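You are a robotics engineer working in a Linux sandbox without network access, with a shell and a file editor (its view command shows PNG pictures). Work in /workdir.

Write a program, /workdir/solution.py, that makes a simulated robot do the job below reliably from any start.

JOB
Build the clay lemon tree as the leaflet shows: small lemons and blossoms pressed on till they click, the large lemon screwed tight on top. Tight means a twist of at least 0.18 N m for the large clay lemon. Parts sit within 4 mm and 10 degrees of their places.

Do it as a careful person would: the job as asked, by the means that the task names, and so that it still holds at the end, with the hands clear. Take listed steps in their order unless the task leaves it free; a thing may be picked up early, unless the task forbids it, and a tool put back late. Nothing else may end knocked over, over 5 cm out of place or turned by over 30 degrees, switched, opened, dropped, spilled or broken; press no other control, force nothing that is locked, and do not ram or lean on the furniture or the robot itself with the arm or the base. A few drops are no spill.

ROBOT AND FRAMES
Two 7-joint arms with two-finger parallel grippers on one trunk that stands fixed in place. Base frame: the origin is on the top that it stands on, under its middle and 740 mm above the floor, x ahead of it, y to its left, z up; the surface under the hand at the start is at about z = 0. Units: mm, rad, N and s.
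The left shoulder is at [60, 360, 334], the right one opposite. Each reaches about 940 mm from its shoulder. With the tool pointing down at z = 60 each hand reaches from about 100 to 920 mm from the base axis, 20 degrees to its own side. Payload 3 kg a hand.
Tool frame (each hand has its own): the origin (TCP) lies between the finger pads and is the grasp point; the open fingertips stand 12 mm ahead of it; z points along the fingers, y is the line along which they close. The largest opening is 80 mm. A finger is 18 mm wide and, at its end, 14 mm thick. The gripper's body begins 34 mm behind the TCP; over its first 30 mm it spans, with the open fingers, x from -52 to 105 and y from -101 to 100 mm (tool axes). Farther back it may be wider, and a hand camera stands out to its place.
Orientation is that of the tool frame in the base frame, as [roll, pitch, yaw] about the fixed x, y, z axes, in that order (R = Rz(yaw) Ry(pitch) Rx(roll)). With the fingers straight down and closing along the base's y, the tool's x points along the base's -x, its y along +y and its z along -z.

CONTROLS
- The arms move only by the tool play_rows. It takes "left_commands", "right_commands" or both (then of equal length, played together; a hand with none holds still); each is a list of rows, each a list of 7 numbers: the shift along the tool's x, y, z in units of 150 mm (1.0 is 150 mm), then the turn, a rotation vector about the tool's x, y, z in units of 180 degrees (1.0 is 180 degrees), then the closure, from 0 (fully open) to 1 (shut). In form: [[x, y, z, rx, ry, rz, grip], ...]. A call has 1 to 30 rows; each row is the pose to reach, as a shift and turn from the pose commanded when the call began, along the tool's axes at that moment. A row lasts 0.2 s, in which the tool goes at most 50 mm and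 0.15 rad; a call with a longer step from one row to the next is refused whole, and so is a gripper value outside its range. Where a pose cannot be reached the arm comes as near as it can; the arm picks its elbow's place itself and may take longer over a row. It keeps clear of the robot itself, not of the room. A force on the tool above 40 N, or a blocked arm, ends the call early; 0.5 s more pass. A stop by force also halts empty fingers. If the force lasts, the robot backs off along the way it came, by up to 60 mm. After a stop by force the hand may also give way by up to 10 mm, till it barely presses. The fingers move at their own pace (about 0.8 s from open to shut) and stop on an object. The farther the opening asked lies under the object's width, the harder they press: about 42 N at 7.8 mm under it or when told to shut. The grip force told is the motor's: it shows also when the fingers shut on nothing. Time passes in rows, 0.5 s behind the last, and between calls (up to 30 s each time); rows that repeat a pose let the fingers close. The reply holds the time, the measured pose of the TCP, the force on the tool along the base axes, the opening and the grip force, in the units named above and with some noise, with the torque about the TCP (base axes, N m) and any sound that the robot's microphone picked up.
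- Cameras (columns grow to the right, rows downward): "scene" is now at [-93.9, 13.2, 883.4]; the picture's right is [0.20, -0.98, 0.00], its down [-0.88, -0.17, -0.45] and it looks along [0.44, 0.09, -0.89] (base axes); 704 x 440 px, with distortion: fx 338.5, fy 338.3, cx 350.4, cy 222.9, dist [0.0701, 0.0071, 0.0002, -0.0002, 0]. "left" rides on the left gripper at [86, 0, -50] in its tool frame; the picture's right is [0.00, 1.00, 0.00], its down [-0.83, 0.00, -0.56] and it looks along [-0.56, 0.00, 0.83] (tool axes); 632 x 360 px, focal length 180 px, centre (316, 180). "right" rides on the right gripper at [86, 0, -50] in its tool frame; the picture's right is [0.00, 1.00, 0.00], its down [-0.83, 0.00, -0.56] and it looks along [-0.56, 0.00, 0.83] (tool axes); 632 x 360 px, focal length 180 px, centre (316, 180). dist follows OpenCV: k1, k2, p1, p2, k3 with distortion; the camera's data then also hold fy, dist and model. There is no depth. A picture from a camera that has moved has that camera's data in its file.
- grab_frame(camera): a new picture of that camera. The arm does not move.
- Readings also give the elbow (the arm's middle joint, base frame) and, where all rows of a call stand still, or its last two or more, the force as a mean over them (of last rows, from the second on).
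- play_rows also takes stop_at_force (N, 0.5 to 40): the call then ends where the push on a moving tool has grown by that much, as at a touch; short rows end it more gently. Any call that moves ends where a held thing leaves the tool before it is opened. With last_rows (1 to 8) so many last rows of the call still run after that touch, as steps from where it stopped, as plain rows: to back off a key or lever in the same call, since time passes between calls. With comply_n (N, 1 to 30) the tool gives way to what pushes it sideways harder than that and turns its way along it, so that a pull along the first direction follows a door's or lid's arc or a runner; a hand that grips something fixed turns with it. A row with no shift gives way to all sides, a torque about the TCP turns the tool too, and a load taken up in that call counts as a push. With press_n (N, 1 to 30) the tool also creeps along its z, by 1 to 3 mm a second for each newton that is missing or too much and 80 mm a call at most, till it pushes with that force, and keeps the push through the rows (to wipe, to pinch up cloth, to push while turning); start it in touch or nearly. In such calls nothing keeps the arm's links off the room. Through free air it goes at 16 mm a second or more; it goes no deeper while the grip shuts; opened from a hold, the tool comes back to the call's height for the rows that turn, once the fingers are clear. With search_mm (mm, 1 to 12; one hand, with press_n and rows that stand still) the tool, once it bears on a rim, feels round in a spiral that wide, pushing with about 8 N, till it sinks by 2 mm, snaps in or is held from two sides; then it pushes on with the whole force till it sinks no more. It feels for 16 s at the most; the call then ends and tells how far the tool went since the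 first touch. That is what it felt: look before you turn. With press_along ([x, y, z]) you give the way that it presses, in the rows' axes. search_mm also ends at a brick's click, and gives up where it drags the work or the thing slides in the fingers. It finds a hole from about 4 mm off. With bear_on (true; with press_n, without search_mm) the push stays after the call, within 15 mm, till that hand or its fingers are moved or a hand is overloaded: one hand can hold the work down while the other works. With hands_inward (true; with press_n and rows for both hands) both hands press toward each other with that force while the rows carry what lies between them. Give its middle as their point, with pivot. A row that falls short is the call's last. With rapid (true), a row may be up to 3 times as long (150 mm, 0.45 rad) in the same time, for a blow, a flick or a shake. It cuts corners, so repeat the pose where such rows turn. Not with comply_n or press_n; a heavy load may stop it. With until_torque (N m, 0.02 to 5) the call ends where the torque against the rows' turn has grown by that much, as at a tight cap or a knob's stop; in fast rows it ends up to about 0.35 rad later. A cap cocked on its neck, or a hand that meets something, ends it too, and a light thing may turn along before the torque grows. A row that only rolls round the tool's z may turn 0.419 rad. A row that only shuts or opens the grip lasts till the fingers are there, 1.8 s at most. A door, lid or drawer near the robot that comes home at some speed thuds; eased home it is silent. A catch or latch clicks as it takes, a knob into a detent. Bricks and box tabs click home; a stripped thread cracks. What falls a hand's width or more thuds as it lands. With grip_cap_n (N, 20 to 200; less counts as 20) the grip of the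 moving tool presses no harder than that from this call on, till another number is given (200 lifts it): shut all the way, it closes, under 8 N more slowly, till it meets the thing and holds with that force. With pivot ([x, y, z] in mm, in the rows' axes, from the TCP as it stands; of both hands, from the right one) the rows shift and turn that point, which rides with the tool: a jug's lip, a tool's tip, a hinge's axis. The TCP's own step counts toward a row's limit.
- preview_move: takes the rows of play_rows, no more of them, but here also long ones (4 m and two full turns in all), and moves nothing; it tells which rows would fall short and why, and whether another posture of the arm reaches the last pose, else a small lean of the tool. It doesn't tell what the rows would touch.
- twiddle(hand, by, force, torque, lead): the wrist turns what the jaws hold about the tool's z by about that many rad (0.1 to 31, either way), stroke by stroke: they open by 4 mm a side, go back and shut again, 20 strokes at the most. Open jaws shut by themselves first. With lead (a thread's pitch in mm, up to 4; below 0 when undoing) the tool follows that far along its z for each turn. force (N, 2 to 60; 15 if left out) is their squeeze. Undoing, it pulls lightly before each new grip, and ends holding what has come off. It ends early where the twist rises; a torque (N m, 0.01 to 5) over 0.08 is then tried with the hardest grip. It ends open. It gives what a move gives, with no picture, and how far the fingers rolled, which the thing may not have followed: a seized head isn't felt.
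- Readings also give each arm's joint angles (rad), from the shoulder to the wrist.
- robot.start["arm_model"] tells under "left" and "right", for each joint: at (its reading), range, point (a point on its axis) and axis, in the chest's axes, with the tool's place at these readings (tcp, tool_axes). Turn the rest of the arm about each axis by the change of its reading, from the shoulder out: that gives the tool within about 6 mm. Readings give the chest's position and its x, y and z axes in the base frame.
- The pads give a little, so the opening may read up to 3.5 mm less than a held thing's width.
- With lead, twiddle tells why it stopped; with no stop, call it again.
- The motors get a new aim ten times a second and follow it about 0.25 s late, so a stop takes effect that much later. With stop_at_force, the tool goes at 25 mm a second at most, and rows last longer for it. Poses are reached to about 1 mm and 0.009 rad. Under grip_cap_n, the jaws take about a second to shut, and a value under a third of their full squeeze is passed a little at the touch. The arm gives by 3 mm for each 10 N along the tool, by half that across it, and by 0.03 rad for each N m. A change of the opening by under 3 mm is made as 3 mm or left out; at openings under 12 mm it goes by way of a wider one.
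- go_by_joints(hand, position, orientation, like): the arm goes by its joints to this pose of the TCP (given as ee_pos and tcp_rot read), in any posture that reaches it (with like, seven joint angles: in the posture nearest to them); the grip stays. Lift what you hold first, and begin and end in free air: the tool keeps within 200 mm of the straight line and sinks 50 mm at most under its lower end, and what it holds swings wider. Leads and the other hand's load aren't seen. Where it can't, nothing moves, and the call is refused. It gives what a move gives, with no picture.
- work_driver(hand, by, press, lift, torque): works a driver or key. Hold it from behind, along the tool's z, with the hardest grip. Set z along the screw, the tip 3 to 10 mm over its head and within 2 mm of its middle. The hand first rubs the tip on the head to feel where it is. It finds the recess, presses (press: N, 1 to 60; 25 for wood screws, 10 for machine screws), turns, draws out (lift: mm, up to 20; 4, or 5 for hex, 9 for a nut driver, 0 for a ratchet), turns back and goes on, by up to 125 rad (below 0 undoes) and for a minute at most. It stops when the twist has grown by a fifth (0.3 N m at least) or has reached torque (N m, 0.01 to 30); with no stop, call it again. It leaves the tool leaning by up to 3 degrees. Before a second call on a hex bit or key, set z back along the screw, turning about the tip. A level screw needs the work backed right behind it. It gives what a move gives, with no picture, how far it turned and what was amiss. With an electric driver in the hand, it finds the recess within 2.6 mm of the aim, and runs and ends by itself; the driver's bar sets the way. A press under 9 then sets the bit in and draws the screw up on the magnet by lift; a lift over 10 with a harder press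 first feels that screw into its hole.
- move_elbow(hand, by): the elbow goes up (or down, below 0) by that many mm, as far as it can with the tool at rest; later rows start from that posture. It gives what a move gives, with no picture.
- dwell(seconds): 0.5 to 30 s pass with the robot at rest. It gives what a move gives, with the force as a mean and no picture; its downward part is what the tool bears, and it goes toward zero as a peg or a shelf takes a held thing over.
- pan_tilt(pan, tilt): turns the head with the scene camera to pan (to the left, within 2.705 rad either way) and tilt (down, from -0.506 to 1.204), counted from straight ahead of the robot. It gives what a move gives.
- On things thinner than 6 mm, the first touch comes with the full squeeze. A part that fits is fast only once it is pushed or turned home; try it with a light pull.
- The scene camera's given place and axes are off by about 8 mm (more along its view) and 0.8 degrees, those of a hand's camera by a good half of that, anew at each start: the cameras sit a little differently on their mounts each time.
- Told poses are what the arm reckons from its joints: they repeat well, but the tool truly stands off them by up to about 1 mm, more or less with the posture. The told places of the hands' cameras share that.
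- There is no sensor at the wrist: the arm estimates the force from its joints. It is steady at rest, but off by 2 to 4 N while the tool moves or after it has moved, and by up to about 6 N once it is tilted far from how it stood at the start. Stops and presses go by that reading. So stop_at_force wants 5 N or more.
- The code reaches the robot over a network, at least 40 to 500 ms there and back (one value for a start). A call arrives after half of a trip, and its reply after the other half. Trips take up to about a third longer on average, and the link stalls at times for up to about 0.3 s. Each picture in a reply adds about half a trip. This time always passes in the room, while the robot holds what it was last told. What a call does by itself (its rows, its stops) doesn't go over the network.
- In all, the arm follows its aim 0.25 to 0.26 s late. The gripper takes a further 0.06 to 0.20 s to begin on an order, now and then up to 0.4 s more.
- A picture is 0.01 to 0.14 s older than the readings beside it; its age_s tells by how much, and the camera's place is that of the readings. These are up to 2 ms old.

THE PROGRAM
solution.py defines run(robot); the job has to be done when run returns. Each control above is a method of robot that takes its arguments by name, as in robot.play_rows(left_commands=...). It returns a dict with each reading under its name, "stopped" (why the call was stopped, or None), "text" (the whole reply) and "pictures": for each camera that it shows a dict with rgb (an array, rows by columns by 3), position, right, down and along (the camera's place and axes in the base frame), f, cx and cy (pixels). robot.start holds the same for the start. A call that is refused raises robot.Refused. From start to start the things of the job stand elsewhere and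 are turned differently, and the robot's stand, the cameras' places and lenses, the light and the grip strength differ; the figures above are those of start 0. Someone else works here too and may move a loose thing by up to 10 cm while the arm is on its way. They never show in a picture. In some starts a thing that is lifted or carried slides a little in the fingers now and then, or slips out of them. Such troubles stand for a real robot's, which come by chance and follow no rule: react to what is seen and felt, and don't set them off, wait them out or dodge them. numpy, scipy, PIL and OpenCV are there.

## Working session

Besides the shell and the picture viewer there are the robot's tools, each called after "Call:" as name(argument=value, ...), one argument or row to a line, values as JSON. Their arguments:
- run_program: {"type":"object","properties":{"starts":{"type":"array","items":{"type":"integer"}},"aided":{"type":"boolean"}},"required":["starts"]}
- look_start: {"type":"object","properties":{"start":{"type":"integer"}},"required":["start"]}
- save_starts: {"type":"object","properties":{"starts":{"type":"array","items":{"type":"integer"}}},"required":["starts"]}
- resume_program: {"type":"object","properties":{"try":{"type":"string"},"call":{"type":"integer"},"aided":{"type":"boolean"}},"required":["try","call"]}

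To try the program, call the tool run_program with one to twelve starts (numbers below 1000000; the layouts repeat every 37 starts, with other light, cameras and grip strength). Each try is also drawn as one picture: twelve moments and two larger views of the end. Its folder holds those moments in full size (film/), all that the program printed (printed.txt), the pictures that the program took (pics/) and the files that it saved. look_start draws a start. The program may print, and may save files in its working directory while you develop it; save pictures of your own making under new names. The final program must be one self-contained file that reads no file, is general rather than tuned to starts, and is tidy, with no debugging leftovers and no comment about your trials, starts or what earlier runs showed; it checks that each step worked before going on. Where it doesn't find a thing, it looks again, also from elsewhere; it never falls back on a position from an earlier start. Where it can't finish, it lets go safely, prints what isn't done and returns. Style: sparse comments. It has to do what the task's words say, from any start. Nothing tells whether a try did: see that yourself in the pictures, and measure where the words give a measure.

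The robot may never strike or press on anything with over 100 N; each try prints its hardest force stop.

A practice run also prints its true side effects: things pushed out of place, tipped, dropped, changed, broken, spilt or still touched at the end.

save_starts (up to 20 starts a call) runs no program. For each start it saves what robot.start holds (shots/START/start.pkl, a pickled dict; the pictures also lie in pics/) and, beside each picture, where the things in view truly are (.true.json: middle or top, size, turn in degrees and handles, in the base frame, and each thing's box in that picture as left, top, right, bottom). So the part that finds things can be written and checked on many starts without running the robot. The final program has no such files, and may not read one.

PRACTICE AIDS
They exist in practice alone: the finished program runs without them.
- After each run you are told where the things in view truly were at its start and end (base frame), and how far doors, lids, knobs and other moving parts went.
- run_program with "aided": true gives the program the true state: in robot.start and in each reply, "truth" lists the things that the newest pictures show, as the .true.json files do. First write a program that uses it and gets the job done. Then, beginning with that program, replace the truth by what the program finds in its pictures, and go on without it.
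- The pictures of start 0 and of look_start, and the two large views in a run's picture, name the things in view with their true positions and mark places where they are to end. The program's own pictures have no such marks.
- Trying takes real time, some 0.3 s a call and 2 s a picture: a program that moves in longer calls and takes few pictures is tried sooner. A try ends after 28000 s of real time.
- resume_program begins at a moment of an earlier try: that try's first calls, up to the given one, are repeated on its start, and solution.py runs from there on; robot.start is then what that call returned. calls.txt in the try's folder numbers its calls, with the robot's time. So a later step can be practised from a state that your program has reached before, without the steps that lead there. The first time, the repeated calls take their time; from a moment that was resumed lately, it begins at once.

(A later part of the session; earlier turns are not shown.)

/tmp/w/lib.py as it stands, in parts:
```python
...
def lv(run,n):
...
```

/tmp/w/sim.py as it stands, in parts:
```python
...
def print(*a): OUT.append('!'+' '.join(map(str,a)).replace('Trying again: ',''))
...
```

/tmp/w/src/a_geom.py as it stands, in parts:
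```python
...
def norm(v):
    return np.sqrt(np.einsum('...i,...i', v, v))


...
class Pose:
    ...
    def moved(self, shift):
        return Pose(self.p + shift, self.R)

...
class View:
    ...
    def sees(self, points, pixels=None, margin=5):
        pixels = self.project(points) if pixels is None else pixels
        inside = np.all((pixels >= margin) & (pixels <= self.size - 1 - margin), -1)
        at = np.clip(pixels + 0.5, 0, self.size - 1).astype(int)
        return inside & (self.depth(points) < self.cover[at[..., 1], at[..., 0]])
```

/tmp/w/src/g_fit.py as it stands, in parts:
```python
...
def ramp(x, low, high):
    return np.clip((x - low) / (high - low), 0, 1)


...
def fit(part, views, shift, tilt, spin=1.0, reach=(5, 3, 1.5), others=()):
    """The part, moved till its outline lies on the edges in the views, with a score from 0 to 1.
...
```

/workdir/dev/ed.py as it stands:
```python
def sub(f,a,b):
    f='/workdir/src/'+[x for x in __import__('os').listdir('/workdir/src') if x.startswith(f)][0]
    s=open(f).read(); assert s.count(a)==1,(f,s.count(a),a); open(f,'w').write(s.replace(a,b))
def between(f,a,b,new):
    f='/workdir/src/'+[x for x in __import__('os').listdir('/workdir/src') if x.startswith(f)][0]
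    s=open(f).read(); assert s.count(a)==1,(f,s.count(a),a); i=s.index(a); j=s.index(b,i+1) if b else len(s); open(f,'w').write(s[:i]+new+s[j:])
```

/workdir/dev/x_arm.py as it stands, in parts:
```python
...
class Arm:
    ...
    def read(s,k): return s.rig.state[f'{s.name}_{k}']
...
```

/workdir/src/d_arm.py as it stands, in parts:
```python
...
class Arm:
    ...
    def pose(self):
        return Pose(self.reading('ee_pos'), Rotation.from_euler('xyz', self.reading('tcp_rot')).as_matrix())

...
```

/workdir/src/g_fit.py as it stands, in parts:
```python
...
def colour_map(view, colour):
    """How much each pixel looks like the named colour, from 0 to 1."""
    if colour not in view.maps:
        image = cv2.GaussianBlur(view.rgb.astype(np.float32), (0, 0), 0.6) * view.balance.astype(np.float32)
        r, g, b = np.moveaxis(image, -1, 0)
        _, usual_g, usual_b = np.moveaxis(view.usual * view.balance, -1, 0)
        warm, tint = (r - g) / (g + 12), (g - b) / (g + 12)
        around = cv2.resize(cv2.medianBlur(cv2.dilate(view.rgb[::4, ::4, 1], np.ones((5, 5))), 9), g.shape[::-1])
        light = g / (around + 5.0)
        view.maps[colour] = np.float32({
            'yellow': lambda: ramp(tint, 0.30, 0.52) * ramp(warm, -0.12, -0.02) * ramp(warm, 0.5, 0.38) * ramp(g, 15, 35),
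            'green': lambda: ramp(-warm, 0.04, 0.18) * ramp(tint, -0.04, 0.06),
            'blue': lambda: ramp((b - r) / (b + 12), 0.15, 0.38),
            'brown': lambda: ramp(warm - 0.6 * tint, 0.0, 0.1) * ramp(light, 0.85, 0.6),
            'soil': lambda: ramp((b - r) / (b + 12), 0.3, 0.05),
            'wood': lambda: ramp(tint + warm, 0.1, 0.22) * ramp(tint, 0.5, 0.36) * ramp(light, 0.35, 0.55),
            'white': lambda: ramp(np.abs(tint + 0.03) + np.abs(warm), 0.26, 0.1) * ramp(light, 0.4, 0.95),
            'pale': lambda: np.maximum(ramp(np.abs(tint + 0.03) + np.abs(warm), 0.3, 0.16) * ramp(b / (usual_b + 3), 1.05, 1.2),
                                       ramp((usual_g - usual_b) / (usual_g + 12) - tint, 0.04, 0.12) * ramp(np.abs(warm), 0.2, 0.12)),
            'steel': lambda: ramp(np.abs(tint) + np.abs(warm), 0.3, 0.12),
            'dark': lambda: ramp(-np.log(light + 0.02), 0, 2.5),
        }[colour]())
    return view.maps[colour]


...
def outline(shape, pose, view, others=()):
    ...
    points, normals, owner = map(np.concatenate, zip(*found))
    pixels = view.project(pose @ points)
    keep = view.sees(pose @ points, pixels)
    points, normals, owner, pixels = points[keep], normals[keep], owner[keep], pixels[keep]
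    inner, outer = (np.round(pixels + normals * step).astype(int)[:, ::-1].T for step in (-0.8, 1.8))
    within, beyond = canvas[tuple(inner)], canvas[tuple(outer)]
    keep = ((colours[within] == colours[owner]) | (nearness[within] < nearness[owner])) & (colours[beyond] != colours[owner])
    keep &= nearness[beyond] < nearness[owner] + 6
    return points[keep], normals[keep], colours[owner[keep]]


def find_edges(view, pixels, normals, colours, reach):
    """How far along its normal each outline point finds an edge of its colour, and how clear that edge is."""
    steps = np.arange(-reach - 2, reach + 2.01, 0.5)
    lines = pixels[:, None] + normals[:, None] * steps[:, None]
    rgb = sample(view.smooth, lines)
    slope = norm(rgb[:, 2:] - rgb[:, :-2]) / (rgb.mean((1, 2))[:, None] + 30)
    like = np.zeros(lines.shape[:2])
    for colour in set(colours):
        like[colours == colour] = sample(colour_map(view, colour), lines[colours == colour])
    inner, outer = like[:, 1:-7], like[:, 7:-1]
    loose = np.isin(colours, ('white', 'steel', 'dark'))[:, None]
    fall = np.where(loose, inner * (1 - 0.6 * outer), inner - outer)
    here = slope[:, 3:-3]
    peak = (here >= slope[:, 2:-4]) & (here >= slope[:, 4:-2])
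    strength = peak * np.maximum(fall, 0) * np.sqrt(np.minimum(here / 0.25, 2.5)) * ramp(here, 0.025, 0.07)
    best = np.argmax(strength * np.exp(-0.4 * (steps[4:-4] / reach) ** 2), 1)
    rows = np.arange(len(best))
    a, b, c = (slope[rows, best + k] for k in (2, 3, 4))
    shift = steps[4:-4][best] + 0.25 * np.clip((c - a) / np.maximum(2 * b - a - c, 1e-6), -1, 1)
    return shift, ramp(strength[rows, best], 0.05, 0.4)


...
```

```bash
cd /workdir; cat src/i_find.py; cat dev/lib.py dev/trace.py dev/sum.sh dev/lg.sh dev/show.py
```

```text
# ---------------------------------------------------------------- finding things

CELL = 3.0
GRID = np.stack(np.meshgrid(np.arange(-180, 690, CELL), np.arange(-690, 690, CELL), [0.0], indexing='ij'), -1)[:, :, 0]


def white_balance(views):
    """Gains that make the tiles of the table grey."""
    spots = GRID[75:215:3, 90:370:3]
    rgb = np.vstack([sample(cv2.blur(v.smooth, (3, 3)), v.project(spots))[v.sees(spots)] for v in views]) + 1
    tints = np.log(rgb / rgb[:, 1:2])
    mode = np.array([np.percentile(tints[:, 0], 35), 0, np.percentile(tints[:, 2], 65)])
    for width in np.linspace(0.08, 0.03, 12):
        mode = np.average(tints, 0, np.exp(-0.5 * (norm(tints - mode) / width) ** 2) + 1e-12)
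    return np.exp(-mode)


def disc(radius):
    return cv2.getStructuringElement(cv2.MORPH_ELLIPSE, (2 * radius + 1,) * 2)


def mosaic(views, colour, z, inset=False, votes=0.7):
    """What that share of the views agree on at the cells of the plane z: the colour, or the mm to its nearest edge."""
    points, layers = GRID + Z * z, []
    for view in views:
        pixels = view.project(points)
        if inset:
            if (colour, inset) not in view.maps:
                mask = cv2.morphologyEx(np.uint8(colour_map(view, colour) > 0.4), cv2.MORPH_CLOSE, disc(3 if colour == 'pale' else 1))
                view.maps[colour, inset] = cv2.distanceTransform(np.uint8(ndimage.binary_fill_holes(mask)), cv2.DIST_L2, 5)
            layer = sample(view.maps[colour, inset], pixels) * view.depth(points) / view.f
        else:
            layer = sample(colour_map(view, colour), pixels)
        layers.append(np.where(view.sees(points, pixels), layer, np.inf))
    layers = np.sort(layers, 0)
    count = np.isfinite(layers).sum(0)
    rank = np.clip(count * (1 - votes), 0, len(views) - 1).astype(int)
    return np.float32(np.where(count >= min(2, len(views)), np.take_along_axis(layers, rank[None], 0)[0], 0))


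def find_corner(views):
    """The near edge and the left edge of the tiled top."""
    tiles = mosaic(views, 'steel', 0.0) - 0.5
    x, y = GRID[:, 0, 0], GRID[0, :, 1]
    across = tiles[x < 100][:, (np.abs(y) > 90) & (np.abs(y) < 240)].mean(1)
    along = tiles[(x > 250) & (x < 550)][:, y > 330].mean(0)
    return np.array([x[np.cumsum(across).argmin()], y[y > 330][np.cumsum(along).argmax()], 0.0])


def find_leaflet(views, room):
    """Where the two sides of the leaflet are along the wall, from the steps in brightness there."""
    y, z = np.meshgrid(GRID[0, :, 1], np.arange(15, 180, 8))
    points, steps = np.stack([room.corner[0] + 602 + 0.61 * z, y, z], -1), 0
    for view in views:
        light, seen = np.log(sample(view.smooth, view.project(points))[..., 2] + 5), view.sees(points)
        steps += (np.clip(light[:, 4:] - light[:, :-4], -0.2, 0.2) * (seen[:, 4:] & seen[:, :-4])).sum(0)
    steps, width = ndimage.gaussian_filter1d(steps, 2), round(LEAFLET_WIDTH / CELL)
    right = y[0, 2 + np.argmax(np.minimum(steps[:-width], -steps[width:]))]
    return right - 6, right + LEAFLET_WIDTH + 6


def best_match(views, shape, heights, yaws, allowed=True, votes=0.7):
    """The level pose at which the shape, seen from above, best matches the mosaics of these colours."""
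    half = int(norm(shape.half[:2]) / CELL) + 3
    layers = {colour: mosaic(views, colour, z, votes=votes) * allowed for colour, z in heights.items()}
    best = -np.inf, None
    for yaw in yaws:
        canvas = np.full((2 * half + 1,) * 2, -1, np.int16)
        for index, (_, points) in enumerate(shape.pieces):
            cv2.fillConvexPoly(canvas, cv2.convexHull(np.int32((spun(points, yaw)[:, 1::-1] / CELL + half) * 8)), index, shift=3)
        colours = np.array([colour for colour, _ in shape.pieces] + [''])[canvas]
        score = 0
        for colour, layer in layers.items():
            wanted = np.uint8(colours == colour)
            score = score + cv2.filter2D(np.float32(layer), -1, 1.5 * wanted - 0.5 * cv2.dilate(wanted, disc(3)), borderType=cv2.BORDER_CONSTANT)
        if score.max() > best[0]:
            best = score.max(), Pose(GRID[np.unravel_index(score.argmax(), score.shape)], turn(Z * yaw))
    return best[1]


def find_pot(views, others=()):
    pose = best_match(views, POT, {'blue': POT_TOP}, deg(np.arange(0, 90, 5)), GRID[..., 0] > 100, 0.4 if len(others) > 1 else 0.7)
    return fit(Part(POT, pose), views, (8, 8, 0.5), 0.002, 0.2, (6, 4, 2, 1.5), others)


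def find_boards(views, room):
    found = []
    for shape, side in zip(BOARDS, (1, -1)):
        allowed = (side * (GRID[..., 1] - room.corner[1] + 600) > 0) & (room.wall_distance(GRID + Z * BOARD_TOP) > 0)
        pose = best_match(views, shape, {'wood': BOARD_TOP}, deg(np.arange(-32, 33, 2)), allowed)
        found.append(fit(Part(shape, pose), views, (6, 6, 0.2), 0.001, 0.05, (6, 4, 3)))
    return found


def rest_pose(shape, spot, tilt, bearing, share=0.5):
    """The part with that share of its height over the spot and its lowest point at the spot's height."""
    R = turn(Z * bearing) @ turn(Y * deg(tilt))
    return Pose(spot - R[:, 2] * shape.height * share * (X + Y) - Z * (shape.points @ R[2]).min(), R)


def nearby(part, others):
    return [other for other in others if norm(other.centre - part.centre) < 40 + part.shape.half.max() + other.shape.half.max()]


def end_vote(part, view):
    """How well the view bears out which end of a lemon has the nub and which the hole; below zero it speaks against."""
    shape, vote = part.shape, 0.0
    if shape not in (LEMON, BIG_LEMON) or not view.sees(part.pose @ (Z * [[0], [shape.waist], [shape.height]])).all():
        return vote
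    skin = np.median(sample(view.smooth, view.project(part.pose @ lathe([(8, shape.waist + k) for k in (-10, 0, 10)]))[None])[..., 1])
    for sign, pose in ((1, part.pose), (-1, part.flipped.pose)):
        nub, hole = (pose @ lathe(rings, sides=12) for rings in ([(1.2, shape.height - 2)], [(1.5, 0), (3, 0), (4.5, 0.5), (6, 1)]))
        facing = unit(part.centre - view.pose.p) @ pose.axis
        hole = hole[unit(hole - part.centre) @ unit(view.pose.p - part.centre) > min(0.5, facing - 0.1)]
        dark = ramp(np.percentile(sample(view.smooth, view.project(hole)[None])[..., 1], 10) / skin, 0.75, 0.5)
        yellow = sample(colour_map(view, 'yellow'), view.project(nub)[None]).mean()
        vote += sign * (ramp(abs(facing), 0.6, 0.35) * (yellow - 0.5) + ramp(facing, 0.33, 0.6) * (2 * dark - 1))
    return vote


def identify(shape, spot, views, others=(), guesses=(), share=0.47):
    """The best fit among the ways in which the shape may rest on that spot."""
    guesses = list(guesses)
    for tilt in shape.tilts:
        if tilt % 180:
            bearings = np.arange(4 if tilt == 90 else 8) * np.pi / 4
        else:
            bearings = deg([0, 24, 48] if shape is BLOSSOM else [0])
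        guesses += [rest_pose(shape, spot, tilt, bearing, share) for bearing in bearings]
    views = sorted((v for v in views if v.sees(spot + Z * 15)), key=lambda v: norm(v.pose.p - spot))[:7]
    others = nearby(Part(shape, guesses[0]), others)
    rough = sorted((fit(Part(shape, pose), views[:4], (6, 6, 2), 0.25, 0.5, (7, 4), others) for pose in guesses), key=lambda p: -p.score)
    best = max((fit(part, views, (4, 4, 1.5), 0.2, 0.5, (3, 2, 1.5), others) for part in rough[:4]), key=lambda p: p.score)
    if best.lies and sum(end_vote(best, view) for view in views) < 0:
        return fit(best.flipped, views, (3, 3, 1.5), 0.2, 0.5, (3, 2, 1.5), others)
    return best


def settle(part, views, room, others):
    """The part resting flat on the table or a board, if it looks much the same that way."""
    shape, axis = part.shape, part.pose.axis
    tilt = deg(min(shape.tilts, key=lambda t: abs(deg(t) - part.tilt)))
    R = swing(axis, unit(axis * (X + Y)) * np.sin(tilt) + Z * np.cos(tilt)) @ part.pose.R
    lowest = (shape.points @ R[2]).min()
    pose = Pose((part.centre - R[:, 2] * shape.waist) * (X + Y) + Z * (room.floor(part.centre) - lowest), R)
    flat = fit(Part(shape, pose), views, (3, 3, 0.15), (0.2 if 0 < tilt < 3 else 0.002, 0.002), 0.2, (3, 2, 1.5), others)
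    return flat if flat.score > part.score - 0.06 and angle(flat.pose.axis, axis) < 0.25 else part


SURE = 0.4
# Colour, its heights, share of the views that show it, least radius, shapes, and where on them it lies.
SIGNS = [('yellow', (16, 24, 31), 0.7, 7.0, (LEMON, BIG_LEMON), 0.45), ('brown', (10, 20), 0.7, 4.0, TRUNKS, 0.5),
         ('pale', (12, 20, 29), 0.45, 4.0, (BLOSSOM,), 0.9), ('green', (8, 16), 0.3, 3.2, (BLOSSOM,), 0.25)]


def overlap(a, b):
    return ball_gaps(a.balls[None, :, :3], a.balls[:, 3], b.balls)[0] < -7


def sightings(views, shapes, allowed, floor, taken, count):
    """Fits of the shapes at the places in the allowed cells where their colours show; floor tells the cells' heights."""
    found = []
    for colour, heights, votes, least, kinds, share in SIGNS:
        kinds = [shape for shape in kinds if shape in shapes]
        if kinds:
            strength = cv2.GaussianBlur(np.max([mosaic(views, colour, floor.min() + z, True, votes) for z in heights], 0), (0, 0), 0.7)
            peaks = allowed & (strength > least) & (strength < 4 * least) & (strength == cv2.dilate(strength, disc(4)))
            spots = (GRID + Z * floor[..., None])[peaks][np.argsort(-strength[peaks])]
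            spots = [spot for spot in spots if np.all(norm(taken[:, :2] - spot[:2]) - taken[:, 3] > 5)]
            found += [identify(shape, spot, views, share=share) for spot in spots[:count] for shape in kinds]
    return found


def find_parts(views, room, tree, known, last_seen):
    """The known loose parts and the further ones that the views show: where they were last seen, on the table, or on the pot and the tree."""
    found = [part for part in known if part.score > SURE]

    def lacking():
        return [shape for shape, count in KIT.items() for _ in range(count - sum(part.shape is shape for part in found + tree))]

    def take(candidates):
        for part in sorted(candidates, key=lambda p: -p.score):
            if part.shape in lacking() and part.score > 0.26 and not any(overlap(part, p) for p in found + tree):
                found.append(part)

    x, y = GRID[..., 0], np.abs(GRID[..., 1]) - 360
    free = (room.distance(GRID + Z * 20) > 4) & (np.hypot(x - 60, y) > 72) & ((x > 92) | (np.abs(y) > 95))
    free &= (np.hypot(x - 10, y + 360) > 55) & (x > room.corner[0] + 12)
    for shape in (BIG_BRANCH, SMALL_BRANCH):
        if shape in lacking():
            pose = best_match(views, shape, {'green': 10, 'yellow': 18}, deg(np.arange(0, 90, 5)), free)
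            take([fit(Part(shape, pose.moved(Z * room.floor(pose.p))), views, (6, 6, 5), 0.1, 0.2, (7, 5, 3, 2, 1.5))])
    taken = np.vstack([NO_BALLS] + [part.balls for part in found])
    again = [fit(part, views, 1.5, 0.05, 0.1, (3, 2, 1.5)) for part in last_seen if part.shape in lacking()]
    take(known + again + sightings(views, lacking(), free, room.floor(GRID), taken, len(lacking()) + 10))
    taken = np.vstack([NO_BALLS] + [part.balls - (0, 0, 0, 4) for part in tree if part.shape in FRUIT])
    for reach, z in [(POT_HALF + 15, POT_TOP)] + [(part.shape.half[0], part.pose.p[2] + 5) for part in tree if part.shape.pegs]:
        strays = sightings(views, lacking(), norm(GRID - room.pot.pose.p) < reach, np.full(free.shape, z), taken, 3)
        take([replace(part, score=part.score - 0.15) for part in strays])
    return found
import pickle,time,glob,sys,os,json
for _f in sorted(glob.glob('/workdir/src/*.py')): exec(compile(open(_f).read(),_f,'exec'))
MOUNT=Pose((86,0,-50),np.array([[0,-0.8269,-0.5624],[1,0,0],[0,-0.5624,0.8269]]))
_st=pickle.load(open('/workdir/shots/0/start.pkl','rb'))
CH={h:Chain(_st['arm_model'][h],Pose(_st['chest position'],np.array(_st['chest axes']).T)) for h in('left','right')}
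def bodyballs(h,q):
    sd=1 if h=='left' else -1; p,R,pts,ax=CH[h].forward(q); sh=CH[h].points[0]
    return np.vstack([balls(link_points(pts,ax,sd)[0],LINK_RADII),chain_of_balls(sh*(X+Y)+Z*20,sh,62,45)])
def loadview(f,corr=None,bal=None):
    d=pickle.load(open(f,'rb')); v=View(d['pic']); h=d['hand']
    v.tool=v.told@MOUNT.inv(); v.gap=d['state'][h+'_finger_gap']; v.d=d
    v.fingers=hand_screens(v.tool,v.gap); v.screens=[ball_corners(b) for k in CH for b in bodyballs(k,d['state'][k+'_joint angles'])]
    v.adjust(corr or Pose(),np.ones(3) if bal is None else bal)
    return v
def overlay(shape,pose,v,S=5,pad=12,others=(),size=None):
    pts,n,col=outline(shape,pose,v,others)[:3]
    allp=v.project(pose@np.vstack([p for _,p in shape.pieces]))
    x0,y0=np.clip(allp.min(0)-pad,0,(600,330)).astype(int); x1,y1=np.clip(allp.max(0)+pad,20,(632,360)).astype(int)
    x1=max(x1,x0+10);y1=max(y1,y0+10)
    if size: S=size/max(x1-x0,y1-y0)
    im=cv2.resize(v.rgb[y0:y1,x0:x1,::-1],None,fx=S,fy=S,interpolation=cv2.INTER_CUBIC)
    if len(pts):
        for u in v.project(pose@pts):
            cv2.circle(im,tuple(((u-(x0,y0)+.5)*S).astype(int).tolist()),1,(255,0,255),-1)
    return im
def sheet(ims,out,cols):
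    H=max(i.shape[0] for i in ims);W=max(i.shape[1] for i in ims)
    ims=[cv2.copyMakeBorder(i,0,H-i.shape[0],0,W-i.shape[1],0) for i in ims]
    while len(ims)%cols: ims.append(np.zeros_like(ims[0]))
    cv2.imwrite(out,np.vstack([np.hstack(ims[i:i+cols]) for i in range(0,len(ims),cols)]))
def truth(n):
    seen={}
    for c in ('scene','left','right'):
        for t in json.load(open(f'/workdir/shots/{n%37}/pics/000_{c}.true.json'))['things']: seen[(t['name'],tuple(t['centre']))]=t
    return list(seen.values())
SURV={int(d.split('start')[1]):d for d in glob.glob('/workdir/runs/009_*')+glob.glob('/workdir/runs/010_*')}
def survey(n):
    c=f'/tmp/cal{n}.pkl'; cal=pickle.load(open(c,'rb')) if os.path.exists(c) else {}
    out=[]
    for h in('left','right'):
        vs=[loadview(f) for f in sorted(glob.glob(f'{SURV[n]}/c_{h}?.pkl'))]
        if h not in cal: k,d=calibrate(vs); cal[h]=(k.p,k.R,d)
        b=white_balance(vs)
        for v in vs: v.adjust(Pose(*cal[h][:2]),b)
        out+=vs
    pickle.dump(cal,open(c,'wb')); return out
SH={s.name:s for s in list(KIT)+[POT]}
def lv(run,n):
    d=pickle.load(open(f'{run}/v/{n:03d}.pkl','rb')); p,R=d['told']
    v=View(dict(rgb=cv2.imread(f'{run}/v/{n:03d}.png')[...,::-1],f=d['f'],cx=d['centre'][0]+.5,cy=d['centre'][1]+.5,position=p,right=R[:,0],down=R[:,1],along=R[:,2]))
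    v.fingers=d['fingers']; v.screens=[ball_corners(b) for k,q in zip(CH,d['qs']) for b in bodyballs(k,q)]+list(d['screens'])
    v.adjust(Pose(*d['corr']),d['bal']); v.d=d; v.tool=Pose(*d['tool']); v.parts={}; nb=0
    for k,name,p,R in d['parts']:
        if k=='board': sh=BOARDS[int(p[1]<0)]
        else: sh=SH[name]
        v.parts.setdefault(k,[]).append(Part(sh,Pose(p,R)))
    return v
def lsurvey(run,ids,last):
    ref={}
    for n in last: v=lv(run,n); ref[v.d['hand']]=v.d
    vs=[lv(run,n) for n in ids]
    for v in vs: r=ref[v.d['hand']]; v.adjust(Pose(*r['corr']),r['bal'])
    return vs
def load_ck(b,f):
    d=pickle.load(open(f,'rb')); b.room=Room(); b.room.corner=d['corner']; b.room.leaflet=d.get('leaflet',(d['corner'][1]-819,d['corner'][1]-371)); b.loose,b.tree=[],[]
    for k,name,p,R,sc,seat in d['parts']:
        if k=='pot': b.room.pot=Part(POT,Pose(p,R),sc)
        elif k=='board': b.room.boards.append(Part(BOARDS[int(p[1]<d['corner'][1]-600)],Pose(p,R),sc))
        else: getattr(b,k).append(Part(SH[name],Pose(p,R),sc,(b.tree[seat[0]],seat[1]) if seat else (None,None)))
    for a,(p,R,bal) in zip(b.arms,d['arms']): a.correction,a.balance=Pose(p,R),bal
    return d
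def first_survey(run):
    import re
    last=int(re.search(r'< survey v(\d+)',open(run+'/log.txt').read()).group(1)); ck=pickle.load(open(run+'/ck1.pkl','rb'))
    vs=[lv(run,n) for n in range(last+1)]
    for v in vs: p,R,b=ck['arms'][v.d['hand']=='right']; v.adjust(Pose(p,R),b)
    return vs,ck

# ==== dev tracing ====
import pickle,time,re,traceback,os
_L=open('log.txt','w'); _T0=time.time(); _V=[]; _S={'depth':0,'call':0}
def _log(*a): _L.write('%4d '%_S['call']+' '*_S['depth']+' '.join(str(x) for x in a)+'\n'); _L.flush()
def _v(x,n=1): return '('+' '.join(f'{float(k):.{n}f}' for k in np.ravel(x))+')'
def _d(x):
    if isinstance(x,Part): return f'{x.shape.name}{_v(x.pose.p)} t{np.degrees(x.tilt):.0f} h{np.degrees(np.arctan2(*x.pose.axis[1::-1])):.0f} y{np.degrees(x.pose.yaw):.1f} s{x.score:.2f}'
    if isinstance(x,Shape): return x.name
    if isinstance(x,Arm): return x.name
    if isinstance(x,Option): return 'NOTHING' if x is NOTHING else f'opt[{x.arm and x.arm.name} c{x.cost:.1f} {_v(x.tool.p,0)} z{_v(x.tool.axis,2)} x{_v(x.tool.R[:,0],1)} g{x.gap:.0f}'+(f' lean{np.degrees(np.arctan2((x.tool.R.T@x.part.pose.axis)[0],-(x.tool.R.T@x.part.pose.axis)[2])):.0f}' if x.part else '')+']'
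    if isinstance(x,(bool,int,str)): return str(x)
    return ''
def _err(p,R=np.eye(3)):
    c=p.pose@(Z*(10 if p.shape.pegs else p.shape.height/2)); tr=_S.get('truth') or []
    tr=tr['things'] if isinstance(tr,dict) else tr
    m=[t for t in tr if 'centre' in t and norm(c-t['centre'])<20 and t['name'].split()[-1] in p.shape.name]
    if not m: return ''
    t=min(m,key=lambda t:norm(c-t['centre'])); e=R.T@(t['centre']-c); tl=np.degrees(p.tilt); tt=t.get('tilt',0)
    if 'trunk' in p.shape.name: tl,tt=min(tl,180-tl),min(tt,180-tt)
    return f"err{_v(e)} dtilt {tt-tl:.0f}"+(' BAD' if norm(e)>2.5 or abs(tt-tl)>7 else '')
def _wrap(owner,name,result=False):
    f=getattr(owner,name) if owner else globals()[name]
    def g(*a,**k):
        _log('>',name,*[_d(x) for x in a[1 if owner else 0:] if _d(x)]); _S['depth']+=1; t=time.time()
        try: r=f(*a,**k)
        except Exception as e: _S['depth']-=1; _log('!',name,repr(e)[:300]); raise
        _S['depth']-=1
        if result: _log('<',name,_d(r),f'{time.time()-t:.1f}s')
        return r
    if owner: setattr(owner,name,g)
    else: globals()[name]=g
for _n in 'add pick put_down clear_around_pot press_on slide_on confirm tighten free_hands push_home line_up'.split(): _wrap(Builder,_n)
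_cfm=Builder.confirm
def _cfm2(self,arm): _S['z']=self.tree[-1].pose.p[2]; return _cfm(self,arm)
Builder.confirm=_cfm2

_ap=Arm.approach
def _ap2(self,o):
    r=_ap(self,o)
    if o.way.any() or not r: _log('approach',_d(o),'' if r else 'FAILED')
    return r
Arm.approach=_ap2
_add=Builder.add
def _add2(self,shape,count):
    ck=dict(call=_S['call'],count=count,corner=self.room.corner,leaflet=self.room.leaflet,arms=[(a.correction.p,a.correction.R,a.balance) for a in self.arms],
        parts=[(k,p.shape.name,p.pose.p,p.pose.R,p.score,(self.tree.index(p.seat[0]),p.seat[1]) if p.seat[0] else None) for k,ps in(('loose',self.loose),('tree',self.tree),('pot',[self.room.pot]),('board',self.room.boards)) for p in ps],t=self.state['t'])
    if not os.path.exists(f'ck{count}.pkl'): pickle.dump(ck,open(f'ck{count}.pkl','wb'))
    return _add(self,shape,count)
Builder.add=_add2
_c0=Rig.call
def _call(self,name,**kw):
    try: r=_c0(self,name,**kw)
    except NoWay as e: _log('REFUSED',name,str(e)[9:40],*([kw['hand'],_v(self.state[kw['hand']+'_joint angles'],2),_v(kw['like'],2)] if 'like' in kw else [])); raise
    finally: _S['call']+=1
    h=kw.get('hand') or ('left' if 'left_commands' in kw else 'right')
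    if 'like' in kw and np.abs(np.array(r[h+'_joint angles'])-kw['like']).max()>0.2: _log('POSTURE',h,_v(kw['like'],2),_v(r[h+'_joint angles'],2))
    extra=[l for l in r['text'].split('\n') if not l.startswith(('left_','right_','chest','head','t:','hardest','stops')) and 'allow a turn' not in l]
    opts={k:v for k,v in kw.items() if 'commands' not in k and k not in('like','orientation','position','hand','press_along')}
    if extra or opts or os.environ.get('ALL'): _log('.',name,h[0],opts or '',_v(r[h+'_ee_pos']),'F',_v(r[h+'_ft_force'],0),'gap',r[h+'_finger_gap'],*[e.replace('the force on the tool changed by as much as was asked','touch').split('; the commanded')[0] for e in extra])
    if extra and any(w in ' '.join(extra) for w in('thud','crack','left the','blocked','above 40')): _NOTE.append(' '.join(extra)[:100])
    return r
_NOTE=[]
Rig.call=_call
_look=Arm.look
def _look2(self):
    v=_look(self); _S['call']+=1; tr=_S.get('truth') or []
    if self.held and tr: _log('truth held',_err(held_part(self),self.pose.R))
    v.n=len(_V); _V.append(1); os.makedirs('v',exist_ok=True)
    cv2.imwrite(f'v/{v.n:03d}.png',v.rgb[...,::-1])
    pickle.dump(dict(told=(v.told.p,v.told.R),f=v.f,centre=v.centre,fingers=v.fingers,screens=np.float32(v.screens[-1:]),qs=[a.q for a in self.rig.arms],hand=self.name,tool=(self.pose.p,self.pose.R),gap=self.gap,corr=(self.correction.p,self.correction.R),bal=self.balance,
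        parts=[(k,p.shape.name,p.pose.p,p.pose.R) for k,ps in(('loose',self.rig.loose),('tree',self.rig.tree),('pot',[self.rig.room.pot]),('board',self.rig.room.boards),('held',[held_part(self)] if self.held else [])) for p in ps],corner=self.rig.room.corner,truth=tr),open(f'v/{v.n:03d}.pkl','wb'))
    _S['look']=v.n; return v
Arm.look=_look2
_cf=Arm.can_follow
def _cf2(self,t): _S['call']+=1; return _cf(self,t)
Arm.can_follow=_cf2
_fit=fit
def fit(part,views,*a,**k):
    r=_fit(part,views,*a,**k); who=traceback.extract_stack(limit=2)[0].name
    if who=='<genexpr>' and part.shape.pegs and r.score>.1 or who in('pick','check_hold','check_tree','locate_pot') or who in('confirm','<listcomp>') and (part.pose.p[2]<_S['z']+1 or r.score>.25):
        v=views[-1].pose; _log('fit',who,'v%d'%_S.get('look',-1),_d(r),'d',_v(r.centre-part.centre),'ray %.1f'%((r.centre-part.centre)@unit(r.centre-v.p)),'rot',_v(np.degrees(turn_of(r.pose.R@part.pose.R.T))))
    return r
_insp=Rig.inspect
def _insp2(self,p):
    _log('> inspect',_d(p)); _insp(self,p); _log('< inspect v%d'%_S['look'],_d(p),_err(p))
Rig.inspect=_insp2
_sv=Rig.survey
def _sv2(self,*a):
    _log('> survey'); _sv(self,*a); _log('< survey v%d'%_S['look'],_v(self.room.corner),_v(self.room.leaflet,0),_d(self.room.pot),[_v(a.correction.p) for a in self.arms])
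    for p in self.loose+self.room.boards: _log('   ',_d(p))
Rig.survey=_sv2
_run=run
class _R:
    def __init__(s,r): s.r=r
    def __getattr__(s,n): return getattr(s.r,n)
    def grab_frame(s,**k): r=s.r.grab_frame(**k); _S['truth']=r.get('truth'); return r
def run(robot):
    robot=_R(robot)
    try: _run(robot)
    except Exception: _log(traceback.format_exc()); print(traceback.format_exc()[-700:])
    print('real',round(time.time()-_T0),'cpu',round(time.process_time()),'calls',_S['call'],'looks',len(_V),_NOTE[:4])
# sum.sh RUN : the troubles of each try of a run
for d in /workdir/runs/$1_*; do echo "== $(basename $d)"; grep "^ *[0-9]* *! add\|! tighten\|! clear\|! free_hands\|BAD\|FAILED\|limit at\|blocked\|thud\|pop\|left the tool\|push_home\|Error" $d/log.txt | sed "s/ \+/ /g; s/'//g; s/play_rows //; s/ h-\?[0-9]* y-\?[0-9.]*//; s/small lemon/sl/; s/Trouble//; s/; the commanded.*//; s/ x([-0-9. ]*)//; s/(the readings.*//" | cut -c1-150 | head -${2:-14}; done
# lg.sh RUN from to : compact log
awk -v a=$2 -v b=$3 '$1>=a && $1<=b' /workdir/runs/$1*/log.txt | grep -v "^ *[0-9]* \{5,\}[a-z]* \?[a-z]*\( piece\)\?(" | grep -v "> pick\|> line_up\|> press_on\|> slide_on\|> confirm\|> inspect\|check_tree v[0-9]* pot\|stop_at_force': 25\|stop_at_force': 10" | sed "s/play_rows //; s/stopped in row [0-9]* ([a-z]* hand)://; s/'//g; s/ \+/ /g; s/ ray [-0-9.]*//; s/ x([-0-9. ]*)//; s/ h-\?[0-9]* y-\?[0-9.]*//; s/small lemon/sl/; s/large branch/LB/; s/small branch/SB/; s/ piece//; s/check_//; s/stop_at_force/saf/; s/the \(left\|right\) tool went since the first touch/went/" | cut -c1-${4:-170}
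# show.py RUN kind n... : overlays of believed parts (kind: held|tree|loose name filter) 
exec(open('/workdir/dev/lib.py').read())
run=glob.glob('/workdir/runs/'+sys.argv[1]+'*')[0]; ims=[]
for n in map(int,sys.argv[2:]):
    v=lv(run,n); S=float(os.environ.get('S',1)); im=cv2.resize(v.rgb[...,::-1],None,fx=S,fy=S,interpolation=cv2.INTER_CUBIC)
    allp=sum(v.parts.values(),[])
    for k,ps in v.parts.items():
        for p in ps:
            if os.environ.get('RAW'): break
            pts=outline(p.shape,p.pose,v,[o for o in allp if o is not p and o.shape not in BOARDS])[0]
            for u in v.project(p.pose@pts)[::2]: cv2.circle(im,tuple(((u+.5)*S).astype(int).tolist()),0 if S<2 else 1,(255,0,255) if k!='held' else (255,255,0),-1)
    if os.environ.get('B'): x0,y0,x1,y1=(int(int(k)*S) for k in os.environ['B'].split(',')); im=im[y0:y1,x0:x1].copy()
    cv2.putText(im,str(n),(5,20),0,.7,(0,0,255),2); ims.append(im)
sheet(ims,'/tmp/m.png',int(os.environ.get('C',2)))
```

```bash
cd /workdir; sh dev/sum.sh 031 10; grep -n "confirm" runs/031_start1/log.txt | head -5; grep -n "confirm" runs/031_start15/log.txt | head -5
```

```text
== 031_start1
 99 ! add (the long trunk piece is not in its place)
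 241 ! add (the long trunk piece does not lie as it did)
 470 > push_home large branch(371.1 68.1 131.0) t0 s0.65
 487 > push_home large branch(371.2 68.4 131.3) t0 s0.66
 503 > push_home large branch(371.1 68.2 131.3) t0 s0.66
 519 ! add (the large branch is not in its place)
 655 ! add (no large branch was found)
 792 ! add (no large branch was found)
 933 ! add (no large branch was found)
1072 ! add (no large branch was found)
== 031_start10
 269 truth held err(-2.8 -0.3 -5.6) dtilt 33 BAD
 781 ! add (no grasp brings the large lemon to the tree)
 821 approach opt[left c5.2 (-60 207 62) z(0.71 0.41 -0.57) g80] FAILED
 838 approach opt[left c7.1 (-86 238 109) z(0.82 -0.00 -0.57) g80] FAILED
 853 approach opt[left c15.1 (-122 172 150) z(0.37 0.21 -0.91) g80] FAILED
 958 ! add (no grasp brings the large lemon to the tree)
1106 ! add (no grasp brings the large lemon to the tree)
1267 ! add (no grasp brings the large lemon to the tree)
1404 ! add (no grasp brings the large lemon to the tree)
1564 ! add (no grasp brings the large lemon to the tree)
== 031_start12
 216 ! add (the sl is held the wrong way round)
 221 truth held err(0.8 0.1 -6.8) dtilt -176 BAD
 382 truth held err(0.8 0.2 -3.0) dtilt 2 BAD
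== 031_start13
 158 truth held err(0.2 0.3 3.1) dtilt -0 BAD
 214 ! add (the sl is held the wrong way round)
 219 truth held err(0.7 0.5 -6.0) dtilt -175 BAD
 311 ! add (the sl is held the wrong way round)
 315 truth held err(0.7 -0.4 -5.0) dtilt -172 BAD
 537 truth held err(-0.9 -0.6 -2.4) dtilt -1 BAD
 620 ! add (the sl is held the wrong way round)
 625 truth held err(-0.0 0.3 -5.2) dtilt -175 BAD
== 031_start15
 104 ! add (the long trunk piece is not in its place)
 335 > push_home large branch(365.4 37.6 131.2) t0 s0.59
 353 > push_home large branch(365.6 37.3 131.6) t0 s0.59
 370 > push_home large branch(366.2 37.1 131.2) t0 s0.60
 387 ! add (the large branch is not in its place)
 533 ! add (no large branch was found)
 667 ! add (no large branch was found)
 802 ! add (no large branch was found)
 947 ! add (no large branch was found)
1085 ! add (no large branch was found)
== 031_start17
 287 approach opt[left c5.5 (191 -305 28) z(-0.24 -0.10 -0.97) g44 lean-15] FAILED
== 031_start2
== 031_start5
43:  73  > confirm right
45:  75   fit confirm v16 long trunk piece(365.1 67.7 58.7) t0 h41 y53.7 s0.10 d (0.1 0.1 0.0) ray 0.0 rot (-0.2 0.2 -0.0)
46:  81   fit confirm v18 long trunk piece(365.2 67.9 58.8) t1 h-8 y53.6 s0.09 d (0.5 0.2 0.2) ray -0.4 rot (0.2 1.0 -0.1)
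47:  87   fit confirm v20 long trunk piece(365.4 68.0 59.0) t2 h4 y53.4 s0.14 d (0.8 0.3 0.3) ray 0.0 rot (-0.1 1.6 -0.3)
49:  93   fit confirm v22 long trunk piece(364.9 67.5 58.6) t1 h51 y53.7 s0.13 d (0.0 0.1 -0.1) ray 0.1 rot (-0.9 0.7 -0.1)
43:  78  > confirm left
45:  80   fit confirm v16 long trunk piece(365.3 37.0 59.0) t1 h111 y-50.5 s0.13 d (-0.2 0.4 -0.0) ray -0.0 rot (-1.0 -0.4 -0.1)
46:  86   fit confirm v18 long trunk piece(365.4 37.0 59.0) t1 h62 y-50.6 s0.10 d (0.2 0.3 -0.1) ray 0.0 rot (-0.6 0.3 -0.2)
47:  92   fit confirm v20 long trunk piece(365.3 37.0 59.0) t1 h49 y-50.6 s0.10 d (0.1 0.3 -0.1) ray 0.2 rot (-0.6 0.5 -0.2)
48:  98   fit confirm v22 long trunk piece(365.3 37.0 58.9) t1 h48 y-50.7 s0.10 d (0.2 0.3 -0.2) ray 0.1 rot (-0.7 0.7 -0.2)
```

```bash
cd /workdir; for r in runs/031_*; do echo $r; grep "fit confirm" $r/log.txt | grep trunk | sed 's/ \+/ /g; s/ h-\?[0-9]* y-\?[0-9.]*//; s/ray.*//' | head -6; done; S=2 B=166,80,466,280 C=2 RAW=1 python dev/show.py 031_start1/ 16 17 18 20
```

```text
runs/031_start1
 75 fit confirm v16 long trunk piece(365.1 67.7 58.7) t0 s0.10 d (0.1 0.1 0.0) 
 81 fit confirm v18 long trunk piece(365.2 67.9 58.8) t1 s0.09 d (0.5 0.2 0.2) 
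 87 fit confirm v20 long trunk piece(365.4 68.0 59.0) t2 s0.14 d (0.8 0.3 0.3) 
 93 fit confirm v22 long trunk piece(364.9 67.5 58.6) t1 s0.13 d (0.0 0.1 -0.1) 
 431 fit confirm v113 long trunk piece(370.6 68.0 58.6) t0 s0.14 d (0.1 -0.1 -0.0) 
 437 fit confirm v115 long trunk piece(370.9 68.9 59.0) t1 s0.30 d (0.1 0.9 0.4) 
runs/031_start10
 80 fit confirm v16 long trunk piece(303.1 85.4 59.0) t1 s0.14 d (-0.0 -0.2 -0.0) 
 86 fit confirm v18 long trunk piece(303.3 85.4 59.2) t0 s0.17 d (0.2 -0.1 0.2) 
 448 fit confirm v80 long trunk piece(303.1 85.3 112.9) t1 s0.26 d (-0.5 -0.1 -0.0) 
 448 fit confirm v80 long trunk piece(303.0 85.3 120.9) t2 s0.28 d (-0.9 -0.2 -0.0) 
 448 fit confirm v80 long trunk piece(302.9 85.3 128.9) t3 s0.30 d (-1.2 -0.2 -0.1) 
 448 fit confirm v80 long trunk piece(302.9 85.3 136.9) t4 s0.31 d (-1.5 -0.2 -0.1) 
runs/031_start12
 73 fit confirm v16 long trunk piece(329.1 45.4 58.9) t1 s0.12 d (-0.2 -0.2 -0.0) 
 79 fit confirm v18 long trunk piece(329.9 45.4 59.1) t1 s0.22 d (0.5 0.1 0.2) 
 514 fit confirm v95 long trunk piece(328.9 45.0 114.3) t1 s0.41 d (-0.0 -0.3 0.7) 
 694 fit confirm v125 short trunk piece(328.9 45.8 167.8) t1 s0.43 d (-0.2 0.2 0.2) 
runs/031_start13
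 136 fit confirm v35 long trunk piece(358.7 -35.7 59.0) t2 s0.16 d (-0.5 0.4 -0.0) 
 573 fit confirm v121 long trunk piece(359.6 -36.2 113.7) t1 s0.35 d (-0.0 -0.1 -0.0) 
 822 fit confirm v170 short trunk piece(358.9 -36.3 167.8) t2 s0.46 d (0.1 -0.0 0.1) 
runs/031_start15
 80 fit confirm v16 long trunk piece(365.3 37.0 59.0) t1 s0.13 d (-0.2 0.4 -0.0) 
 86 fit confirm v18 long trunk piece(365.4 37.0 59.0) t1 s0.10 d (0.2 0.3 -0.1) 
 92 fit confirm v20 long trunk piece(365.3 37.0 59.0) t1 s0.10 d (0.1 0.3 -0.1) 
 98 fit confirm v22 long trunk piece(365.3 37.0 58.9) t1 s0.10 d (0.2 0.3 -0.2) 
 272 fit confirm v69 long trunk piece(365.2 36.9 58.9) t0 s0.20 d (-0.0 0.1 -0.0) 
runs/031_start17
 82 fit confirm v16 long trunk piece(367.0 65.7 58.8) t1 s0.18 d (-0.2 0.4 -0.0) 
 428 fit confirm v72 long trunk piece(366.5 65.0 112.9) t1 s0.30 d (0.2 -0.2 0.0) 
 428 fit confirm v72 long trunk piece(366.4 64.9 120.9) t1 s0.28 d (0.1 -0.5 0.0) 
 428 fit confirm v72 long trunk piece(366.6 64.9 128.9) t2 s0.29 d (0.0 -0.6 0.0) 
 428 fit confirm v72 long trunk piece(366.3 64.9 136.9) t2 s0.32 d (-0.3 -0.8 0.0) 
 428 fit confirm v72 long trunk piece(366.3 64.9 144.8) t3 s0.33 d (-0.3 -1.0 -0.1) 
runs/031_start2
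 74 fit confirm v16 long trunk piece(308.4 24.3 59.6) t1 s0.21 d (-0.3 -0.4 -0.0) 
 443 fit confirm v76 long trunk piece(308.6 24.9 113.7) t2 s0.24 d (0.1 0.7 0.0) 
 443 fit confirm v76 long trunk piece(308.6 24.9 121.7) t2 s0.27 d (-0.0 0.8 0.0) 
 443 fit confirm v76 long trunk piece(308.5 24.9 129.8) t2 s0.33 d (-0.3 0.9 0.1) 
 443 fit confirm v76 long trunk piece(308.5 24.9 137.7) t3 s0.35 d (-0.2 1.0 0.1) 
 443 fit confirm v76 long trunk piece(308.6 24.9 145.6) t2 s0.30 d (-0.2 0.9 -0.1) 
runs/031_start5
 72 fit confirm v16 long trunk piece(291.5 44.6 59.0) t2 s0.21 d (-0.3 -0.8 -0.0) 
 372 fit confirm v66 long trunk piece(292.0 44.5 113.3) t1 s0.49 d (0.4 -0.4 0.2) 
 372 fit confirm v66 long trunk piece(292.3 44.6 120.6) t1 s0.27 d (0.5 -0.5 -0.5) 
 555 fit confirm v96 short trunk piece(291.9 45.5 167.3) t2 s0.53 d (0.3 0.1 0.2) Traceback (most recent call last):
  File "/workdir/dev/show.py", line 5, in <module>
    v=lv(run,n); S=float(os.environ.get('S',1)); im=cv2.resize(v.rgb[...,::-1],None,fx=S,fy=S,interpolation=cv2.INTER_CUBIC)
  File "<string>", line 49, in lv
NotADirectoryError: [Errno 20] Not a directory: '/workdir/runs/031_start1/log.txt/v/016.pkl'
```

```bash
cd /workdir; sed -i "s|run=glob.glob('/workdir/runs/'+sys.argv\[1\]+'\*')\[0\]|run=sorted(glob.glob('/workdir/runs/'+sys.argv[1]+'*'))[0]|" dev/show.py; S=2 B=166,60,466,280 C=2 RAW=1 python dev/show.py 031_start1 16 17 18 20 && echo ok
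```

```text
ok
```

View /tmp/m.png

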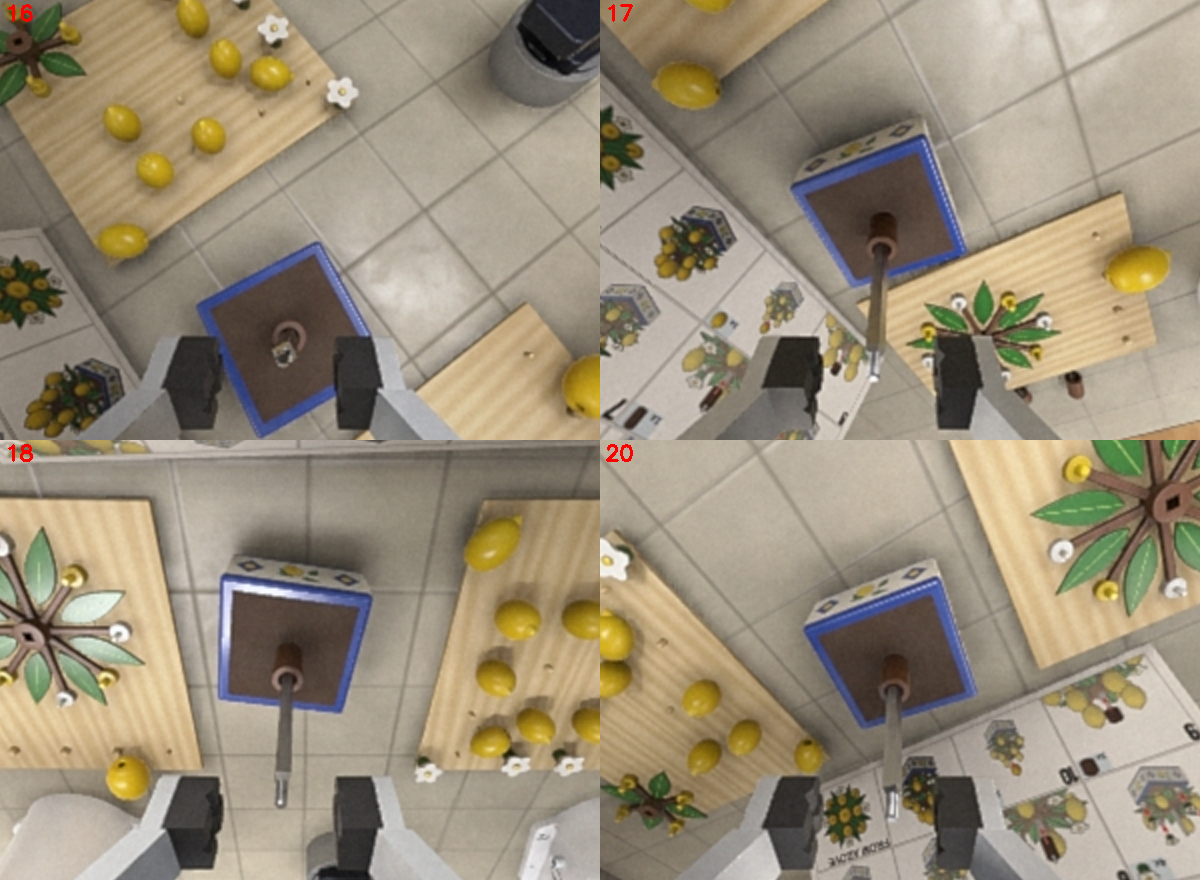

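```bash
cd /workdir; cat > dev/t_trunk.py <<'E'
exec(open('/workdir/dev/lib.py').read())
import re
for run in sorted(glob.glob('/workdir/runs/031_*')+glob.glob('/workdir/runs/030_*')+glob.glob('/workdir/runs/029_*')):
    log=open(run+'/log.txt').read(); m=re.findall(r'fit confirm v(\d+) long trunk piece\([-0-9. ]* 5\d\.\d\)',log)
    if not m: continue
    n=int(m[0]); v=lv(run,n); pot=v.parts['pot'][0]; tr=v.parts['tree'][0]
    ids=[n]+([n+1,n+2] if len(m)>1 and int(m[1])==n+2 else [])
    out=[]
    for i in ids:
        w=lv(run,i)
        sc=[fit(replace(tr,pose=tr.pose.moved(Z*r)),[w],1.2,.06,.1,(4,2.5,1.5),[pot]) for r in (0,8,16,40)]
        out.append('/'.join('%.2f'%s.score for s in sc))
    neg=[]
    for i in range(n):
        w=lv(run,i)
        if w.sees(tr.centre) and norm(w.pose.p-tr.centre)<330 and 'tree' not in w.parts and np.any(w.d['corr'][0]): neg.append('%.2f'%fit(tr,[w],1.2,.06,.1,(4,2.5,1.5),[pot]+w.parts.get('held',[])).score)
    print(run[-11:],out,'neg',neg)
E
python dev/t_trunk.py
python - <<'E'
exec(open('/workdir/dev/ed.py').read())
sub('g',"    return points[keep], normals[keep], colours[owner[keep]]","    return points[keep], normals[keep], np.where(colours[beyond] == 'soil', 'any', colours[owner])[keep]")
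sub('g',"('white', 'steel', 'dark'))[:, None]","('white', 'steel', 'dark', 'any'))[:, None]")
sub('g',"            'dark': lambda: ramp(-np.log(light + 0.02), 0, 2.5),\n","            'dark': lambda: ramp(-np.log(light + 0.02), 0, 2.5),\n            'any': lambda: np.ones_like(g),\n")
E
python dev/t_trunk.py
```

```text
Traceback (most recent call last):
  File "/workdir/dev/t_trunk.py", line 4, in <module>
    log=open(run+'/log.txt').read(); m=re.findall(r'fit confirm v(\d+) long trunk piece\([-0-9. ]* 5\d\.\d\)',log)
        ~~~~^^^^^^^^^^^^^^^^
FileNotFoundError: [Errno 2] No such file or directory: '/workdir/runs/029_start12/log.txt'
Traceback (most recent call last):
  File "/workdir/dev/t_trunk.py", line 4, in <module>
    log=open(run+'/log.txt').read(); m=re.findall(r'fit confirm v(\d+) long trunk piece\([-0-9. ]* 5\d\.\d\)',log)
        ~~~~^^^^^^^^^^^^^^^^
FileNotFoundError: [Errno 2] No such file or directory: '/workdir/runs/029_start12/log.txt'
```

```bash
cd /workdir; sed -i "s/glob.glob('\/workdir\/runs\/029_\*')/glob.glob('\/workdir\/runs\/028_*')/" dev/t_trunk.py; python dev/t_trunk.py
```

```text
/028_start1 ['0.65/0.66/0.59/0.40', '0.60/0.44/0.26/0.13', '0.71/0.44/0.41/0.20'] neg ['0.06']
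028_start10 ['0.57/0.59/0.54/0.31', '0.66/0.40/0.33/0.14', '0.63/0.35/0.34/0.16'] neg ['0.00']
028_start12 ['0.66/0.67/0.57/0.33', '0.62/0.36/0.31/0.11', '0.67/0.39/0.35/0.19'] neg ['0.09']
028_start15 ['0.61/0.62/0.53/0.28'] neg ['0.01']
/028_start2 ['0.70/0.71/0.59/0.27', '0.70/0.46/0.37/0.20', '0.64/0.31/0.21/0.16'] neg ['0.00']
/028_start4 ['0.63/0.63/0.52/0.27', '0.53/0.34/0.26/0.17', '0.58/0.45/0.28/0.08'] neg ['0.05']Traceback (most recent call last):
  File "/workdir/dev/t_trunk.py", line 4, in <module>
    log=open(run+'/log.txt').read(); m=re.findall(r'fit confirm v(\d+) long trunk piece\([-0-9. ]* 5\d\.\d\)',log)
        ~~~~^^^^^^^^^^^^^^^^
FileNotFoundError: [Errno 2] No such file or directory: '/workdir/runs/030_start4/log.txt'
```

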